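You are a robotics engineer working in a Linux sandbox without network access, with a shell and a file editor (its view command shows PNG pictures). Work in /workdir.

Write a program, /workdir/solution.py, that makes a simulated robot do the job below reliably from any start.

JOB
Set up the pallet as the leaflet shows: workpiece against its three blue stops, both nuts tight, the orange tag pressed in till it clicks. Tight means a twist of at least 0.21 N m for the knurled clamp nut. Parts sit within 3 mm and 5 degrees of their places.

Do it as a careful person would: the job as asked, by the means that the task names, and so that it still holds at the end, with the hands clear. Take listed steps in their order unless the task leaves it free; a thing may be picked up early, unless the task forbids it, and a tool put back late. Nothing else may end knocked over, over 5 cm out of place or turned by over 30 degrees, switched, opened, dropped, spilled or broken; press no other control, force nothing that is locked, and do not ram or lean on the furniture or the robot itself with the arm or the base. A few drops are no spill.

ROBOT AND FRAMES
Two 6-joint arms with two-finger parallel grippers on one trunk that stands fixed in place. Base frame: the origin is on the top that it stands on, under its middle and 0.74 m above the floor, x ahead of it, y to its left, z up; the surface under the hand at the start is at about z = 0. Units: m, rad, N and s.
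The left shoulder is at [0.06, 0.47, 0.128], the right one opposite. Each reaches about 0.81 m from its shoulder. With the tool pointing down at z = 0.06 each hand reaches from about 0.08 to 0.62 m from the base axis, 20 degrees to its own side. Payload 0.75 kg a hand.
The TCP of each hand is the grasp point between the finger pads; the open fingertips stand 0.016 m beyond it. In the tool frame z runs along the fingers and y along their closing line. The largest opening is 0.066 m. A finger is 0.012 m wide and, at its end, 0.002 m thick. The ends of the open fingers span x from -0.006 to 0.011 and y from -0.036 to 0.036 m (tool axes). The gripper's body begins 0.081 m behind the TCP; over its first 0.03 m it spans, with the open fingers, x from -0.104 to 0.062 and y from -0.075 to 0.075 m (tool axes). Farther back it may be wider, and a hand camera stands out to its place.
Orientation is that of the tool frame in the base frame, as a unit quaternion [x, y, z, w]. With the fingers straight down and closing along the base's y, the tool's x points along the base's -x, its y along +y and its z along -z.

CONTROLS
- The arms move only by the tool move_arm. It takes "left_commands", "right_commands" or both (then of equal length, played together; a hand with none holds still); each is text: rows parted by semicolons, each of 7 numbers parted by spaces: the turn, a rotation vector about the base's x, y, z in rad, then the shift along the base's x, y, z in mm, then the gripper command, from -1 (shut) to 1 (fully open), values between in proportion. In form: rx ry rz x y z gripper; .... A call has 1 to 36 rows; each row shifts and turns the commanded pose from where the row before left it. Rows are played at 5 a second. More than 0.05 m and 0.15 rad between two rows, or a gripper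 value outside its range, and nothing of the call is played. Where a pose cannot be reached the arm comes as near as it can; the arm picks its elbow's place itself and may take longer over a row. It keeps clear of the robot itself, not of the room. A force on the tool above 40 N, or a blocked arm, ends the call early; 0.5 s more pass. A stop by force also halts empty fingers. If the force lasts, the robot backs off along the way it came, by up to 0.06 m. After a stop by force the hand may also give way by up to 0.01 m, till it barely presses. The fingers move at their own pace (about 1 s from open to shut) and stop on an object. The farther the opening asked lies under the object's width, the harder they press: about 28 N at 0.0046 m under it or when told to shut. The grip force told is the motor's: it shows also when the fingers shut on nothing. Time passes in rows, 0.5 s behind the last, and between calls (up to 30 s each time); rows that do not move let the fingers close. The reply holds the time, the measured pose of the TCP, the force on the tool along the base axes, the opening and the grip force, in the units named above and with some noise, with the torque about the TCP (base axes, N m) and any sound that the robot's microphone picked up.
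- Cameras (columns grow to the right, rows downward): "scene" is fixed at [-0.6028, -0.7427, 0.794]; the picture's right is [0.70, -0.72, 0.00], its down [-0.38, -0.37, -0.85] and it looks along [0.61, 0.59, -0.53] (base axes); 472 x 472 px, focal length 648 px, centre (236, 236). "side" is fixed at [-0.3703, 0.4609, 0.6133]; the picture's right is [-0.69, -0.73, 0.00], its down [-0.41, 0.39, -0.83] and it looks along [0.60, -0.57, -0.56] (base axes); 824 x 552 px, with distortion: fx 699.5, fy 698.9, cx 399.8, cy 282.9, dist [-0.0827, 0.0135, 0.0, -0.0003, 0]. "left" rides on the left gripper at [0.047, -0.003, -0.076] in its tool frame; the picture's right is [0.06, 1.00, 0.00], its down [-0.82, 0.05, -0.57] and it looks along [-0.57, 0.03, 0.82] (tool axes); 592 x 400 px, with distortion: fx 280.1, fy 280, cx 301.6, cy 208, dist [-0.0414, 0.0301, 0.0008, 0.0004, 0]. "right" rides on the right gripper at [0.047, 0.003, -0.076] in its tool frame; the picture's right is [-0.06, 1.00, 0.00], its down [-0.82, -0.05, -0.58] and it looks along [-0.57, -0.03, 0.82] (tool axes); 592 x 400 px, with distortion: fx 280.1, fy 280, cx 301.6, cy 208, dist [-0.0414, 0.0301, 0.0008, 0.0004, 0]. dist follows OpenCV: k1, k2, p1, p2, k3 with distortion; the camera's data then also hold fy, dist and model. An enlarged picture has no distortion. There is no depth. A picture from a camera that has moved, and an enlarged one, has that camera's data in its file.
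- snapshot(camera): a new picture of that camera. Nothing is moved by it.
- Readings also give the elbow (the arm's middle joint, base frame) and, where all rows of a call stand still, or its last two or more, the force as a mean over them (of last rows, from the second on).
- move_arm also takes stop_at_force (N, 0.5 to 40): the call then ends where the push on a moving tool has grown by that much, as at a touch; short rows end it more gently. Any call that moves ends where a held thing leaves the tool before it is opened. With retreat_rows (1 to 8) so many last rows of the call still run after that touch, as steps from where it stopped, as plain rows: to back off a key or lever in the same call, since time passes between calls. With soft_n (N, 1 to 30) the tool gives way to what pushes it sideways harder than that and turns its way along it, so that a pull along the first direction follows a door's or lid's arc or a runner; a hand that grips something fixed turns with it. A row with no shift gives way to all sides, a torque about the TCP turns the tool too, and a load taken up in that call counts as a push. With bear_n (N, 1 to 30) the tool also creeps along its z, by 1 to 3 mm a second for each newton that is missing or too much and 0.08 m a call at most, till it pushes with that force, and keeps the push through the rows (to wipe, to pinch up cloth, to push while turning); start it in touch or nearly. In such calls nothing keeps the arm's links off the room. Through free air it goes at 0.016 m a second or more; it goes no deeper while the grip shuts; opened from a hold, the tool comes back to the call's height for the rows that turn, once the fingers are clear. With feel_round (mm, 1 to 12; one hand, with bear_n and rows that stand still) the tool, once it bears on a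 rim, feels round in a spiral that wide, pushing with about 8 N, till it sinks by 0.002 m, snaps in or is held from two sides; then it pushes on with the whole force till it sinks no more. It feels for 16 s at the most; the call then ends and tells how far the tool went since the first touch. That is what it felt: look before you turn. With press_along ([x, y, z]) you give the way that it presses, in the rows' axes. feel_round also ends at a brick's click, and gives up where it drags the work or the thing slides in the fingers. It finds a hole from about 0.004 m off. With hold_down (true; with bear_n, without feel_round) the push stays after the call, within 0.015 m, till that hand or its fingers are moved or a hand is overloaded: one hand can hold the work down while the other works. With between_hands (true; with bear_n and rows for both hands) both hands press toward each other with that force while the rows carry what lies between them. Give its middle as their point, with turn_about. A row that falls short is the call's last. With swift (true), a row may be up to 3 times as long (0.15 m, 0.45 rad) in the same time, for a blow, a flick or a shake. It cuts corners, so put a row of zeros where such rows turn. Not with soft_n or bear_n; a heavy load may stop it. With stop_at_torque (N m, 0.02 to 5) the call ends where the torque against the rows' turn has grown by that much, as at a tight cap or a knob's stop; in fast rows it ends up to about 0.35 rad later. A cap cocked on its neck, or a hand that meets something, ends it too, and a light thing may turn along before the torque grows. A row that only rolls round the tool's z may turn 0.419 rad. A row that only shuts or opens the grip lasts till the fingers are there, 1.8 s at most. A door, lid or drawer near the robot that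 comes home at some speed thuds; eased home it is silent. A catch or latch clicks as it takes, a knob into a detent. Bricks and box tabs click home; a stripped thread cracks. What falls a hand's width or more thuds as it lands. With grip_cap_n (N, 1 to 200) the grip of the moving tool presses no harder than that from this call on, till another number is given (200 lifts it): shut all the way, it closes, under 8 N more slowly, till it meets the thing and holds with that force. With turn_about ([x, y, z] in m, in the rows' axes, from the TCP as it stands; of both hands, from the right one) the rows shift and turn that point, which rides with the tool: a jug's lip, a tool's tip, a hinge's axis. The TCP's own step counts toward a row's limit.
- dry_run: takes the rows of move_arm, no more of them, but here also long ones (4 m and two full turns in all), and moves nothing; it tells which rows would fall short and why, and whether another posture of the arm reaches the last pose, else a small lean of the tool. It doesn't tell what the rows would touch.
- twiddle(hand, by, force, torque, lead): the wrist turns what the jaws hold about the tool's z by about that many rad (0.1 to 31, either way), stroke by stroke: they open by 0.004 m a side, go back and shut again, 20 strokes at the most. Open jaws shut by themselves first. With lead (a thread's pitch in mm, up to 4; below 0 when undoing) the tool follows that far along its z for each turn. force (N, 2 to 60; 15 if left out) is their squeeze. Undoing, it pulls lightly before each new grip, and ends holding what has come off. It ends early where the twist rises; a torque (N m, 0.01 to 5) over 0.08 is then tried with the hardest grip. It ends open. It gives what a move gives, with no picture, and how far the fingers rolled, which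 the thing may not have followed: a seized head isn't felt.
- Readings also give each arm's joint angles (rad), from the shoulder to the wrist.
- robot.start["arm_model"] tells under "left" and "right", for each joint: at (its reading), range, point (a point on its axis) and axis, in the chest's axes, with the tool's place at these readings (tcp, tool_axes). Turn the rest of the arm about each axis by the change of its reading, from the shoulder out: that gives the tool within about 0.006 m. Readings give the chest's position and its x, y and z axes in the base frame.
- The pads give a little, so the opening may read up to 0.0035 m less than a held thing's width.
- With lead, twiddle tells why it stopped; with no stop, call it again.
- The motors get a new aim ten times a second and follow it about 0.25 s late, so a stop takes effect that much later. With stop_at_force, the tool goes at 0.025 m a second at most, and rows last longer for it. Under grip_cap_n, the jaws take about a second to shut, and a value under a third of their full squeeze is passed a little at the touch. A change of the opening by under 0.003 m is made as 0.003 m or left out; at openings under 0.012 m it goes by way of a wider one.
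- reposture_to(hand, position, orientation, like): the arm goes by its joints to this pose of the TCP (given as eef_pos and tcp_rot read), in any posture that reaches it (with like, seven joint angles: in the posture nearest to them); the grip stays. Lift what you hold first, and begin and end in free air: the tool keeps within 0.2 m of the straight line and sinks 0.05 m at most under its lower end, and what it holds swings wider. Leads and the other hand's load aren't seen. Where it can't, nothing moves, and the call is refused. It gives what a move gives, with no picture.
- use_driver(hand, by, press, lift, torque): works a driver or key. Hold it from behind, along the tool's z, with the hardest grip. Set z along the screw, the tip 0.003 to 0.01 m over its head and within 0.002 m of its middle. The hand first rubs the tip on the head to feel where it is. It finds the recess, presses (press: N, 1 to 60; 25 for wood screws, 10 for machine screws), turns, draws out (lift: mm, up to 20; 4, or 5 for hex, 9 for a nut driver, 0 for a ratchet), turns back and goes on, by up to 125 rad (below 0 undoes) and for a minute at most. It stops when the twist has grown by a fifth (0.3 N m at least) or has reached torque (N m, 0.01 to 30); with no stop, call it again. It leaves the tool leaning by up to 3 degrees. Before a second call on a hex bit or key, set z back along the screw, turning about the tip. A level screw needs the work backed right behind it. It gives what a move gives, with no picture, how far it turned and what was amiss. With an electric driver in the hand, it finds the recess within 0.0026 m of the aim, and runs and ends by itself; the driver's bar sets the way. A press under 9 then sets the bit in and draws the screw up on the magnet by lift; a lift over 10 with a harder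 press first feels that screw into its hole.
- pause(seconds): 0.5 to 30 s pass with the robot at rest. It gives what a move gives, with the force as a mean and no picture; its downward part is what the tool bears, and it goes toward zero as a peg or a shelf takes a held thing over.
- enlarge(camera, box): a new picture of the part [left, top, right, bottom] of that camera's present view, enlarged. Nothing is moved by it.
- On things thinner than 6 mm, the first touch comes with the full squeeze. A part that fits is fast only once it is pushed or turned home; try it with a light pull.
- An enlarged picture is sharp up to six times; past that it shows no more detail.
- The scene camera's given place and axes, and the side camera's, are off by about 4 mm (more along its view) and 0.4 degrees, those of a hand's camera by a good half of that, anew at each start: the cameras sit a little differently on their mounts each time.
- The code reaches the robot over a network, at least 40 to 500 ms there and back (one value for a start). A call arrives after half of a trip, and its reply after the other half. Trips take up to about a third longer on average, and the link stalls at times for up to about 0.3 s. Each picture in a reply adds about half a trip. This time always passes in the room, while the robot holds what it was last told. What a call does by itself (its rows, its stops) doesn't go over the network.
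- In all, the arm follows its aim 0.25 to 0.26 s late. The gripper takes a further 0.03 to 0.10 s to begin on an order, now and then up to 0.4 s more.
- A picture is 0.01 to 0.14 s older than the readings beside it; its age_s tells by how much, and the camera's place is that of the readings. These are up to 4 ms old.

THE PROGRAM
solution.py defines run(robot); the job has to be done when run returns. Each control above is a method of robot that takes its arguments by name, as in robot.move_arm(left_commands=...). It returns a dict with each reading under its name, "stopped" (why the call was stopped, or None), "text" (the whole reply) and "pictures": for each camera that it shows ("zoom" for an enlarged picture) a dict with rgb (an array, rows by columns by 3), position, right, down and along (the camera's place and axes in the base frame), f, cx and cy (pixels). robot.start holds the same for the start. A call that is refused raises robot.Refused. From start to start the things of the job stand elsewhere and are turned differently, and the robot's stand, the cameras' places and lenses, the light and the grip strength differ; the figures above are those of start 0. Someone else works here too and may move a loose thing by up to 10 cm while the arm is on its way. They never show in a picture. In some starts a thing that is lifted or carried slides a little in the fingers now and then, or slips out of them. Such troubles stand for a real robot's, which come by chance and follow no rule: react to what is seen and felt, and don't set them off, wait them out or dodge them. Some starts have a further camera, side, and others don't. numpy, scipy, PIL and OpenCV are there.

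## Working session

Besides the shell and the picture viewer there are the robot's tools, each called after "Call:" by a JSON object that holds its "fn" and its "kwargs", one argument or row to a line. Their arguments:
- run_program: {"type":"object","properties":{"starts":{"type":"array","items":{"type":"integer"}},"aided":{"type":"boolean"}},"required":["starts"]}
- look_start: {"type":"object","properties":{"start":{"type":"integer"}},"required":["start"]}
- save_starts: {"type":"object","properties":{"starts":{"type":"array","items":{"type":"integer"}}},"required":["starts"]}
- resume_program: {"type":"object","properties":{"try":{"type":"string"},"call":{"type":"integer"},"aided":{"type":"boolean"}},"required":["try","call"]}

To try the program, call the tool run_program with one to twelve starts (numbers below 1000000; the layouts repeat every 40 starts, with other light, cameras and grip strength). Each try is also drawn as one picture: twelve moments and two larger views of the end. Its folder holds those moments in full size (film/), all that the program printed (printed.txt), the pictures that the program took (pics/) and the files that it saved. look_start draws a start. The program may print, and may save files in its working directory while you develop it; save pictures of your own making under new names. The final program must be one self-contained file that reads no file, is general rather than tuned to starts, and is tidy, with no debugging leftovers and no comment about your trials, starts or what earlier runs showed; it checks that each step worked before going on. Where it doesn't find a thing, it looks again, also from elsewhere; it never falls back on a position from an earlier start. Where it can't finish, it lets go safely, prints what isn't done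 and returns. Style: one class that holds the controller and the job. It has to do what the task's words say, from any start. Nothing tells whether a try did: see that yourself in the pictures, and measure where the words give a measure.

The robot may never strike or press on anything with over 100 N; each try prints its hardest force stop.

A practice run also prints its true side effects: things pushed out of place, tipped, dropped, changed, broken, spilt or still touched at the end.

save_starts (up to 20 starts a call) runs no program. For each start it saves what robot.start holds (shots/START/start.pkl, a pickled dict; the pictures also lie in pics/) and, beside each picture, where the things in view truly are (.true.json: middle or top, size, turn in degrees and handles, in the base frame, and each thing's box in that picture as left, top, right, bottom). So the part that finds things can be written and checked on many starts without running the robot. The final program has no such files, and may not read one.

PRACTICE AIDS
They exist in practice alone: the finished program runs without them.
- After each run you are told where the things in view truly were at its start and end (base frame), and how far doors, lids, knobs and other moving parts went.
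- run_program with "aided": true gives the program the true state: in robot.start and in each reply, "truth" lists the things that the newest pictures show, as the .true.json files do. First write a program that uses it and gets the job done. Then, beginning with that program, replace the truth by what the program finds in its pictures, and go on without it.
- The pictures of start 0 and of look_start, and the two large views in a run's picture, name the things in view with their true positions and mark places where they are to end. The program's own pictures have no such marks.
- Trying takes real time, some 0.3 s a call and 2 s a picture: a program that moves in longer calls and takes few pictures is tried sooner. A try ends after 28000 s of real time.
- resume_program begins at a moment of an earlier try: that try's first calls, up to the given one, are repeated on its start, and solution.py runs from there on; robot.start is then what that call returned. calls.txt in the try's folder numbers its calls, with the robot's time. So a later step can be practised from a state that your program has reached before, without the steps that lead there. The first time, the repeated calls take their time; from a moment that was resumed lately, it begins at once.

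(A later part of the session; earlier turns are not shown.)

```bash
cd /workdir; ls; ls src dev runs; wc -l src/*.py
```

```text
dev
pics
runs
shots
solution.py
src
start0
dev:
a1.py
a10.py
a11.py
a2.py
a3.py
a4.py
a5.py
a6.py
a7.py
a8.py
a9.py
b1.py
b2.py
b3.py
base0.py
cal.pkl
cal2.py
d1.py
d2.py
dims.py
fake.py
kin.py
lib.py
mk.sh
old_m1.py
plot.py
prof.py
spy.py
t1.py
t2.py
t_data.py
t_fric.py
t_ik.py
t_sur2.py
t_survey.py
truth.py

runs:
002_start1
004_start0
005_start0
006_start1
006_start2
007_start1
008_start0
009_start0
009_start1
009_start11
009_start15
009_start18
009_start2
009_start23
009_start29
009_start3
009_start5
009_start7
009_start8
010_start1
010_start7
011_start23
011_start39
011_start5
011_start8
012_start5
013_start9
014_start18
014_start2
014_start23
014_start29
014_start3
014_start39
014_start5
014_start8
015_start0
015_start10
016_start10
017_start10
018_start0
018_start10
018_start15
019_start15
020_start15
021_start15

src:
m1_geom.py
m2_shapes.py
m3_things.py
m4_sight.py
m5_room.py
m6_find.py
m8_job.py
m9_steps.py
  186 src/m1_geom.py
  175 src/m2_shapes.py
  113 src/m3_things.py
  257 src/m4_sight.py
   96 src/m5_room.py
  125 src/m6_find.py
  225 src/m8_job.py
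  148 src/m9_steps.py
 1325 total
```

```bash
cd /workdir; cat src/m1_geom.py src/m2_shapes.py src/m3_things.py
```

```text
"""Set up a grid pallet as its leaflet shows, with two arms and their hand cameras.

Lengths are in millimetres and angles in radians. Poses are 4 x 4 matrices; most helpers also
take stacks of them.
"""
from functools import lru_cache
from types import SimpleNamespace as Record

import cv2
import numpy as np
from scipy.optimize import least_squares
from scipy.spatial import ConvexHull
from scipy.spatial.transform import Rotation

DEG = np.pi / 180
X, Y, Z = np.eye(3)
norm = np.linalg.norm


# ---------------------------------------------------------------- poses

def pose(rotation, position):
    shape = np.broadcast_shapes(np.shape(rotation)[:-2], np.shape(position)[:-1])
    result = np.tile(np.eye(4), shape + (1, 1))
    result[..., :3, :3], result[..., :3, 3] = rotation, position
    return result


def shift(vector):
    return pose(np.eye(3), vector)


def turn(vector):
    rotation = Rotation.from_rotvec(np.reshape(vector, (-1, 3))).as_matrix()
    return pose(rotation.reshape(np.shape(vector) + (3,)), np.zeros(3))


def about(axis, angle):
    return turn(np.multiply.outer(angle, axis))


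def along(axis, length):
    return shift(np.multiply.outer(length, axis))


def inverse(frame):
    back = np.swapaxes(frame[..., :3, :3], -1, -2)
    return pose(back, -(back @ frame[..., :3, 3:])[..., 0])


def carry(frame, points):
    """One point or rows of points, taken from the frame's axes into the outer ones."""
    if np.ndim(points) == 1:
        return frame[..., :3, :3] @ points + frame[..., :3, 3]
    return points @ np.swapaxes(frame[..., :3, :3], -1, -2) + frame[..., None, :3, 3]


def nudged(frame, step):
    """The frame, turned about its origin by step[:3] and shifted by step[3:], in outer axes."""
    return pose(turn(step[..., :3])[..., :3, :3] @ frame[..., :3, :3],
                frame[..., :3, 3] + step[..., 3:])


def step_between(start, end):
    """The step for which nudged(start, step) is end."""
    rotation = end[..., :3, :3] @ np.swapaxes(start[..., :3, :3], -1, -2)
    vector = Rotation.from_matrix(rotation.reshape(-1, 3, 3)).as_rotvec()
    return np.concatenate([vector.reshape(rotation.shape[:-1]),
                           end[..., :3, 3] - start[..., :3, 3]], axis=-1)


def raised(frame, height):
    return along(Z, height) @ frame


def backed(tool, length):
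    return tool @ along(Z, -np.asarray(length))


def unit(vector):
    return vector / (norm(vector, axis=-1, keepdims=True) + 1e-12)


def angle_between(a, b):
    return np.arctan2(norm(np.cross(a, b), axis=-1), np.sum(a * b, axis=-1))


def swung(frame, direction):
    """The frame, turned about its origin the shortest way till its z runs in the direction."""
    axis = frame[:3, 2]
    return nudged(frame, np.r_[unit(np.cross(axis, direction)) * angle_between(axis, direction),
                               0, 0, 0])


def levelled(frame, height):
    return raised(swung(frame, Z), height - frame[2, 3])


def straight(start, end, count):
    """Poses evenly spread from one to the other, both included."""
    return nudged(start, np.outer(np.linspace(0, 1, count), step_between(start, end)))


def tool_pose(position, yaw, lean=0.0):
    """Fingers down and the camera looking toward yaw; a lean above 0 lifts the camera."""
    return shift(position) @ about(Z, yaw) @ about(Y, np.pi + np.asarray(lean))


def grid(*ranges):
    """All combinations of the given values, one to a row."""
    return np.stack(np.meshgrid(*ranges, indexing="ij"), axis=-1).reshape(-1, len(ranges))


# ---------------------------------------------------------------- the arms

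ELBOW_OFFSET, UPPER_ARM, FOREARM, WRIST_TO_TCP = 59.55, 300.0, 300.0, 199.8
FAULT_SPREAD = np.repeat([0.015, 0.05, 0.003, 3.5, 0.002, 1.7], 3)


def linkage(mirror, faults=np.zeros(18)):
    """An arm whose six joints, base and camera mount are off by the faults."""
    return Record(mirror=mirror, offsets=faults[..., :6],
                  base=nudged(shift([60, -470 * mirror, 128]), faults[..., 6:12]),
                  mount=nudged(np.eye(4), faults[..., 12:18]))


def link_poses(links, joints):
    """Poses of the upper arm, the forearm, the wrist and the tool."""
    waist, shoulder, elbow, roll, pitch, spin = np.moveaxis(joints + links.offsets, -1, 0)
    upper = links.base @ about(Z, links.mirror * waist) @ about(Y, shoulder)
    fore = upper @ shift([ELBOW_OFFSET, 0, UPPER_ARM]) @ about(Y, elbow)
    wrist = fore @ along(Z, FOREARM) @ about(Z, links.mirror * roll) @ about(Y, pitch)
    return upper, fore, wrist, wrist @ about(Z, links.mirror * spin) @ along(Z, WRIST_TO_TCP)


def forward(links, joints):
    return link_poses(links, joints)[3]


def joints_for(links, tool):
    """Joint angles for a tool pose, elbow up and wrist bent down; a far pose stretches the arm."""
    tool = inverse(links.base) @ tool
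    wrist = tool[..., :3, 3] - tool[..., :3, 2] * WRIST_TO_TCP
    upper, bend = np.hypot(ELBOW_OFFSET, UPPER_ARM), np.arctan2(ELBOW_OFFSET, UPPER_ARM)
    reach = np.clip(norm(wrist, axis=-1), 50, upper + FOREARM - 0.1)
    waist = np.arctan2(wrist[..., 1], wrist[..., 0])
    shoulder = (np.arctan2(norm(wrist[..., :2], axis=-1), wrist[..., 2]) - bend
                - np.arccos((upper ** 2 + reach ** 2 - FOREARM ** 2) / (2 * upper * reach)))
    elbow = np.pi + bend - np.arccos((upper ** 2 + FOREARM ** 2 - reach ** 2)
                                     / (2 * upper * FOREARM))
    rest = about(Y, -shoulder - elbow) @ about(Z, -waist) @ tool
    return np.stack([links.mirror * waist, shoulder, elbow,
                     links.mirror * np.arctan2(rest[..., 1, 2], rest[..., 0, 2]),
                     np.arccos(np.clip(rest[..., 2, 2], -1, 1)),
                     links.mirror * np.arctan2(rest[..., 2, 1], -rest[..., 2, 0])],
                    axis=-1) - links.offsets


def aim_for(links, joints, way=0):
    """The pose to command so that the soft joints, turning that way, come to rest as wanted."""
    upper, fore, hand = np.sin(np.cumsum(joints[[1, 2, 4]] + [0.2, -0.2, 0]))
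    sag = np.array([0, 12 * upper + 11 * fore + hand, 9 * fore + 3 * hand, 0, 3 * hand, 0])
    friction = np.array([5, 4, 3.5, 1.4, 1.8, 5]) + 0.35 * abs(sag)
    return forward(links, joints + (way * friction - sag) / 1000)


def calibrate(arms, loose):
    """Gives each arm the linkage that its sightings of the pallet show. While the pallet's own
    place is loose, this also tells the move that takes it to where it truly is."""
    spread = np.r_[FAULT_SPREAD, FAULT_SPREAD, np.array([0, 0, 0.1, 30, 30, 0]) * loose]
    records = [list(map(np.array, zip(*arm.sightings))) for arm in arms]

    def misses(scaled):
        values, result = scaled * spread, [scaled]
        for arm, faults, record in zip(arms, values[:36].reshape(2, 18), records):
            arm.links = linkage(arm.links.mirror, faults)
            if record:
                joints, cameras, weights = record
                errors = step_between(forward(arm.links, joints) @ arm.links.mount @ arm.lens,
                                      nudged(np.eye(4), values[36:]) @ cameras)
                result.append(np.einsum("kij,kj->ki", weights, errors).ravel())
        return np.concatenate(result)

    best = least_squares(misses, np.zeros(42), loss="soft_l1", f_scale=2.5, ftol=1e-4).x
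    misses(best)
    return nudged(np.eye(4), best[36:] * spread[36:])


# ---------------------------------------------------------------- shapes made of convex pieces

TABLE, CREAM, METAL, DIM, BLACK, BLUE, RED, GREEN, ORANGE, BROWN, OTHER, HIDDEN = range(12)
SIGHT_LINES = unit(grid(*[np.linspace(-1, 1, 5)] * 3))
SIGHT_LINES = np.unique(SIGHT_LINES[norm(SIGHT_LINES, axis=1) > 0.5].round(4), axis=0)


def circle(radius, centre=(0, 0), sides=32):
    angles = np.arange(sides) * 2 * np.pi / sides
    return np.c_[np.cos(angles), np.sin(angles)] * radius + centre


def rounded(length, width, radius, centre=(0, 0), sides=20):
    angles = (np.arange(sides) + 0.5) * 2 * np.pi / sides
    ring = np.c_[np.cos(angles), np.sin(angles)]
    return ring * radius + np.sign(ring) * [length / 2 - radius, width / 2 - radius] + centre


def at_height(outline, height):
    return np.c_[outline, np.full(len(outline), height)]


def patch(spans, height=20):
    """Points spread over a rectangle."""
    return at_height(grid(*[np.linspace(*span, 8) for span in spans]), height)


def piece(colour, corners, rough=None):
    """A convex piece. Sight lines and clearances go by its rough corners."""
    rough = np.asarray(corners if rough is None else rough, float)
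    centre = (rough.min(axis=0) + rough.max(axis=0)) / 2
    return Record(colour=colour, corners=np.asarray(corners, float), rough=rough, centre=centre,
                  radius=norm(rough - centre, axis=1).max(),
                  planes=np.unique(ConvexHull(rough).equations.round(3) + 0.0, axis=0))


def turned(colour, profile, centre=(0, 0)):
    """A piece from the lathe; the profile lists (radius, height)."""
    fine, rough = (np.vstack([at_height(circle(r, centre, sides), z) for r, z in set(profile)])
                   for sides in (32, 12))
    return piece(colour, fine, rough)


def disc(colour, radius, bottom, top, lower=0.0, upper=0.0):
    """A cylinder whose lower and upper rims are chamfered by so much."""
    return turned(colour, [(radius - lower, bottom), (radius, bottom + lower),
                           (radius, top - upper), (radius - upper, top)])


def slab(colour, outline, bottom, top, lower=0.0, upper=0.0):
    """A prism whose lower and upper rims are chamfered by about so much."""
    inward = (outline.mean(axis=0) - outline) / (np.ptp(outline, axis=0) / 2)
    layers = {(lower, bottom), (0.0, bottom + lower), (0.0, top - upper), (upper, top)}
    return piece(colour, np.vstack([at_height(outline + inward * by, z) for by, z in layers]),
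                 np.vstack([at_height(outline, bottom), at_height(outline, top)]))


def box(colour, *spans):
    return piece(colour, grid(*spans))


def mark(colour, outline, height, facing=1, trust=1.0):
    """A patch or the mouth of a hole on a level face; the outline runs counterclockwise."""
    corners = at_height(outline, height)
    return Record(colour=colour, corners=corners, rough=corners, facing=facing, trust=trust)


def along_lines(starts, ends, spacing):
    """Evenly spread points on lines, and for each the number of its line."""
    counts = np.ceil(norm(ends - starts, axis=1) / spacing).astype(int)
    line = np.repeat(np.arange(len(starts)), counts)
    share = (np.arange(len(line)) - np.repeat(np.cumsum(counts) - counts, counts) + 0.5)
    return starts[line] + (ends - starts)[line] * (share / counts[line])[:, None], line


def hull_edges(corners):
    """Both ends of each edge and the normals of the two faces that meet there."""
    hull = ConvexHull(corners)
    face, slot = np.nonzero(hull.neighbors > np.arange(len(hull.neighbors))[:, None])
    first, second = hull.equations[face, :3], hull.equations[hull.neighbors[face, slot], :3]
    real = np.sum(first * second, axis=1) < 0.9999
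    starts, ends = (corners[hull.simplices[face, (slot + k) % 3]] for k in (1, 2))
    return starts[real], ends[real], first[real], second[real]


def edge_table(pieces, marks, spacing):
    """Points that may lie on an outline: they do where just one of their two faces is in view."""
    rows = []
    for item in pieces + marks:
        if any(item is face for face in marks):
            starts, ends = item.corners, np.roll(item.corners, -1, axis=0)
            first = np.tile(Z * item.facing, (len(starts), 1))
            second, outward, trust = first * 0, np.cross(ends - starts, Z), item.trust
        else:
            starts, ends, first, second = hull_edges(item.corners)
            outward, trust = first + second, {METAL: 0.4, CREAM: 0.5, OTHER: 0.1}.get(item.colour, 1)
        points, line = along_lines(starts, ends, spacing)
        length = norm(ends - starts, axis=1) / np.bincount(line)
        rows.append([points, unit(ends - starts)[line], unit(outward)[line], first[line],
                     second[line], np.full(len(line), item.colour), trust * length[line]])
    names = "points", "tangents", "outward", "first", "second", "colours", "weights"
    return Record(**dict(zip(names, map(np.concatenate, zip(*rows)))))


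def surface_points(corners, count):
    """Points spread over a hull, with their normals and the area that each stands for."""
    hull = ConvexHull(corners)
    a, b, c = np.moveaxis(corners[hull.simplices], 1, 0)
    areas = np.cumsum(norm(np.cross(b - a, c - a), axis=1) / 2)
    index = np.arange(count) + 0.5
    face = np.searchsorted(areas, index / count * areas[-1])
    u, v = np.sqrt(index * 0.7549 % 1)[:, None], (index * 0.5698 % 1)[:, None]
    points = (1 - u) * a[face] + u * ((1 - v) * b[face] + v * c[face])
    return points, hull.equations[face, :3], np.full(count, areas[-1] / count)


def spot_table(pieces, marks):
    """Coloured spots on a shape, and the area that each shows along each of the sight lines."""
    rows = []
    for item in pieces:
        if item.colour != OTHER:
            count = int(np.clip(ConvexHull(item.corners).area ** 0.6 * 1.2, 20, 500))
            points, normals, areas = surface_points(item.corners, count)
            for face in marks:
                ring = face.corners[:, :2].astype(np.float32)
                covered = [cv2.pointPolygonTest(ring, (x, y), False) > 0 for x, y, _ in points]
                areas[covered & (abs(points[:, 2] - face.corners[0, 2]) < 0.5)] = 0
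            rows.append([points, normals, areas, np.full(count, item.colour)])
    for face in marks:
        if face.colour != OTHER:
            middle = face.corners.mean(axis=0)
            points = middle + 0.6 * (face.corners[::len(face.corners) // 4][:4] - middle)
            area = cv2.contourArea(face.corners[:, :2].astype(np.float32))
            rows.append([points, np.tile(Z * face.facing, (4, 1)), np.full(4, area),
                         np.full(4, face.colour)])
    points, normals, areas, colours = map(np.concatenate, zip(*rows))
    shown = np.array([areas * np.maximum(normals @ line, 0)
                      * ~shadowed(pieces, line * 1000, points) for line in SIGHT_LINES])
    used = shown.max(axis=0) > 0
    return Record(points=points[used], colours=colours[used], shown=shown[:, used])


def shadowed(pieces, eye, points):
    """Which points have one of the pieces between them and the eye."""
    rays = points - eye
    lengths = norm(rays, axis=1)
    rays = rays / lengths[:, None]
    result = np.zeros(len(points), bool)
    for item in pieces:
        toward = item.centre - eye
        passing = toward @ toward - (rays @ toward) ** 2 < item.radius ** 2
        near = np.nonzero(passing & ~result)[0]
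        if len(near):
            slope = rays[near] @ item.planes[:, :3].T + 1e-9
            cross = (-0.2 - item.planes[:, 3] - item.planes[:, :3] @ eye) / slope
            enter = np.where(slope < 0, cross, 0).max(axis=1)
            leave = np.where(slope > 0, cross, np.inf).min(axis=1)
            result[near] = enter < np.minimum(leave, lengths[near] - 1)
    return result


def shape(name, pieces, marks=(), spacing=1.0, **traits):
    """A rigid shape with what is needed to see it and to keep clear of it."""
    marks = list(marks)
    rims = [along_lines(*hull_edges(item.rough)[:2], 7.0)[0] for item in pieces]
    points = np.vstack([item.rough for item in pieces] + rims)
    points = points[np.unique((points / 2.5).round(), axis=0, return_index=True)[1]]
    centre = (points.min(axis=0) + points.max(axis=0)) / 2
    model = Record(name=name, pieces=pieces, marks=marks, points=points, centre=centre,
                   radius=norm(points - centre, axis=1).max(), **traits)
    if spacing:
        model.edges, model.spots = edge_table(pieces, marks, spacing), spot_table(pieces, marks)
    return model


# ---------------------------------------------------------------- the things of the job

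PALLET_TOP, PITCH, STUD_TOP = 24.0, 30.0, 70.0
FINGERTIP = np.array([2.0, 0.0, 16.0])
PALLET_ROWS = ("o.ooo.o", "..S.S..", "..o.o..", ".o.o.o.", "o.o.o.o")  # hole, plug or stud


def site(column, row):
    return np.array([(column - 4) * PITCH, (row - 3) * PITCH])


def pallet_shape():
    pieces, marks = [slab(METAL, rounded(220, 160, 8), -PALLET_TOP, 0)], []
    for row, signs in enumerate(PALLET_ROWS, 1):
        for column, sign in enumerate(signs, 1):
            centre = site(column, row)
            if sign == "S":
                pieces += [turned(BLACK, [(5, 0), (5, STUD_TOP - 1), (4, STUD_TOP)], centre),
                           turned(OTHER, [(8.5, 0), (8.5, 8)], centre)]
            elif sign == "o":
                marks.append(mark(DIM, circle(5.6, centre), 0, trust=0.2))
            else:
                marks.append(mark(BROWN, circle(5.35, centre), 0, trust=2.0))
    plugs = np.array([face.corners.mean(axis=0) for face in marks if face.colour == BROWN])
    return shape("pallet", pieces, marks, 2.0, colour=METAL, plugs=plugs, height=PALLET_TOP)


def tray_shapes():
    holes = np.delete(grid((-69, -23, 23, 69), (-46, 0, 46)), 9, axis=0)
    rack = shape("pin tray", [slab(CREAM, rounded(180, 134, 6), -21, 0)],
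                 [mark(OTHER, circle(5.4, centre), 0) for centre in holes], 2.0,
                 colour=CREAM, height=21.0, holes=holes)
    tray = shape("clamp tray", [slab(CREAM, rounded(230, 150, 6), -13, 0)], (), 2.0,
                 colour=CREAM, height=13.0)
    return rack, tray


def grasp_table(model, holds):
    """Tool poses in a part's frame. A hold gives a point, the part's width there and how far
    the fingertips reach past the point. Grasps of one kind differ only by a spin of the part."""
    spins = about(Z, np.arange(0, 360, 180 if model.flat else 15) * DEG)
    own, rows = Record(model=model, pose=np.eye(4)), []
    for point, width, depth in holds:
        leaning = about(Y, np.arange(0, 360, 10) * DEG) @ shift(depth * Z - FINGERTIP)
        for tool in leaning[clearance(hand_shape(width + 2), shift(point) @ leaning, [own]) > 0.3]:
            rows += [(shift(point) @ spin @ tool, width, 6 / depth, len(rows) + k * model.flat)
                     for k, spin in enumerate(spins)]
    return Record(**dict(zip(("poses", "widths", "costs", "kinds"), map(np.array, zip(*rows)))))


def part_shape(name, colour, pieces, holds, marks=(), flat=False):
    """A loose part. Its origin is the middle of its seat, and its z points up once it is fitted.
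    It is sought in each way that it may rest, about the heart of its main piece."""
    heart = pieces[0].centre
    angles = grid(np.arange(0, 360, 30), [0] if flat else [55, 90])
    angles = np.vstack([angles] + [[(0, 0), (0, 180)]] * (not flat)) * DEG
    rests = about(Z, angles[:, 0]) @ about(Y, angles[:, 1]) @ shift(-heart)
    reverse = shift(heart) @ about(Z if flat else Y, np.pi) @ shift(-heart)
    model = shape(name, pieces, marks, colour=colour, heart=heart, rests=rests, reverse=reverse,
                  flat=flat)
    model.grasps = grasp_table(model, holds)
    return model


def part_shapes():
    def shank(colour=METAL):
        return disc(colour, 5, -12, 0, 0.8)

    sphere = [(8 * np.cos(a), 24 + 8 * np.sin(a)) for a in np.linspace(-80, 80, 9) * DEG]
    nose = np.array([(-40, -11), (28, -11), (38, -6), (38, 6), (28, 11), (-40, 11)])
    block = rounded(100, 58, 3)
    by_shank = (-7.5 * Z, 10, 4)
    return {model.name: model for model in (
        part_shape("workpiece", METAL,
                   [slab(METAL, block, 23, 24, 0, 1), slab(OTHER, block, 0, 23, 1)],
                   [((x, 0, 14), 58, 8) for x in (0, -8, 8)],
                   [mark(OTHER, rounded(40, 29, 5, (-22, 7)), 24),
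                    mark(OTHER, circle(12, (26, 7)), 24)], flat=True),
        part_shape("strap", BROWN, [slab(BROWN, nose, 0, 12, 0.8, 0.8)],
                   [((x, 0, 7), 22, 4.5) for x in (0, -8, 8, -16, 16, -24, 22)],
                   [mark(OTHER, circle(6.3), 12), mark(OTHER, circle(5.3, (-30, 0)), 12)], flat=True),
        part_shape("stop pin", BLUE, [disc(BLUE, 8, 0, 32, 0.4, 2), shank()],
                   [(height * Z, 16, depth) for height, depth in ((22, 9), (24, 5), (8, 5))]),
        part_shape("rest pad", RED,
                   [disc(RED, 10, 0, 11, 0.4, 0.8), disc(METAL, 9, 11, 14, 0, 0.6), shank()],
                   [(7 * Z, 20, 4.5), by_shank]),
        part_shape("datum ball", GREEN, [disc(GREEN, 8, 0, 12, 0.4, 0.6), disc(OTHER, 3.5, 12, 17),
                                         turned(OTHER, sphere), shank()], [(7.5 * Z, 16, 5)]),
        part_shape("tag", ORANGE, [disc(ORANGE, 10, 0, 14, 0.4, 1.5), shank(ORANGE)],
                   [(8 * Z, 20, 4.5), by_shank]),
        part_shape("heel post", BLACK,
                   [disc(BLACK, 9, 0, 38, 0.4, 0.6), disc(METAL, 4, 38, 47, 0, 1.5), shank()],
                   [(height * Z, 18, depth) for height, depth in ((28, 9), (29, 5), (9, 5))]),
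        part_shape("nut", BLACK, [disc(BLACK, 14.9, 6, 18, 0.8, 1), disc(BLACK, 10, 0, 6)],
                   [(12 * Z, 30, 6)], [mark(OTHER, circle(6), 18, trust=0.3)]),
        part_shape("washer", METAL, [disc(METAL, 11.9, 4.5, 5, 0, 0.4), disc(OTHER, 12, 0, 4.5, 0.5)],
                   [(3 * Z, 24, 1.5), (2.5 * Z, 24, 6)], [mark(OTHER, circle(5.6), 5, trust=0.3)]))}


# The leaflet's steps in their order: the part, and its place in the pallet's frame.
STEPS = [(name, shift([*site(*hole), height]) @ about(Z, spin * DEG))
         for name, holes, height, spin in (
             ("rest pad", [(4, 4), (3, 3), (5, 3)], 0, 0),
             ("stop pin", [(3, 5), (5, 5), (2, 4)], 0, 0),
             ("datum ball", [(7, 5), (1, 1)], 0, 0),
             ("heel post", [(5, 1), (3, 1)], 0, 0),
             ("workpiece", [(4 - 2 / PITCH, 3 + 23 / PITCH)], 14, 0),
             ("strap", [(5, 2), (3, 2)], 38, 90),
             ("washer", [(5, 2), (3, 2)], 50, 0),
             ("nut", [(5, 2), (3, 2)], 55, 0),
             ("tag", [(7, 1)], 0, 0)) for hole in holes]
```

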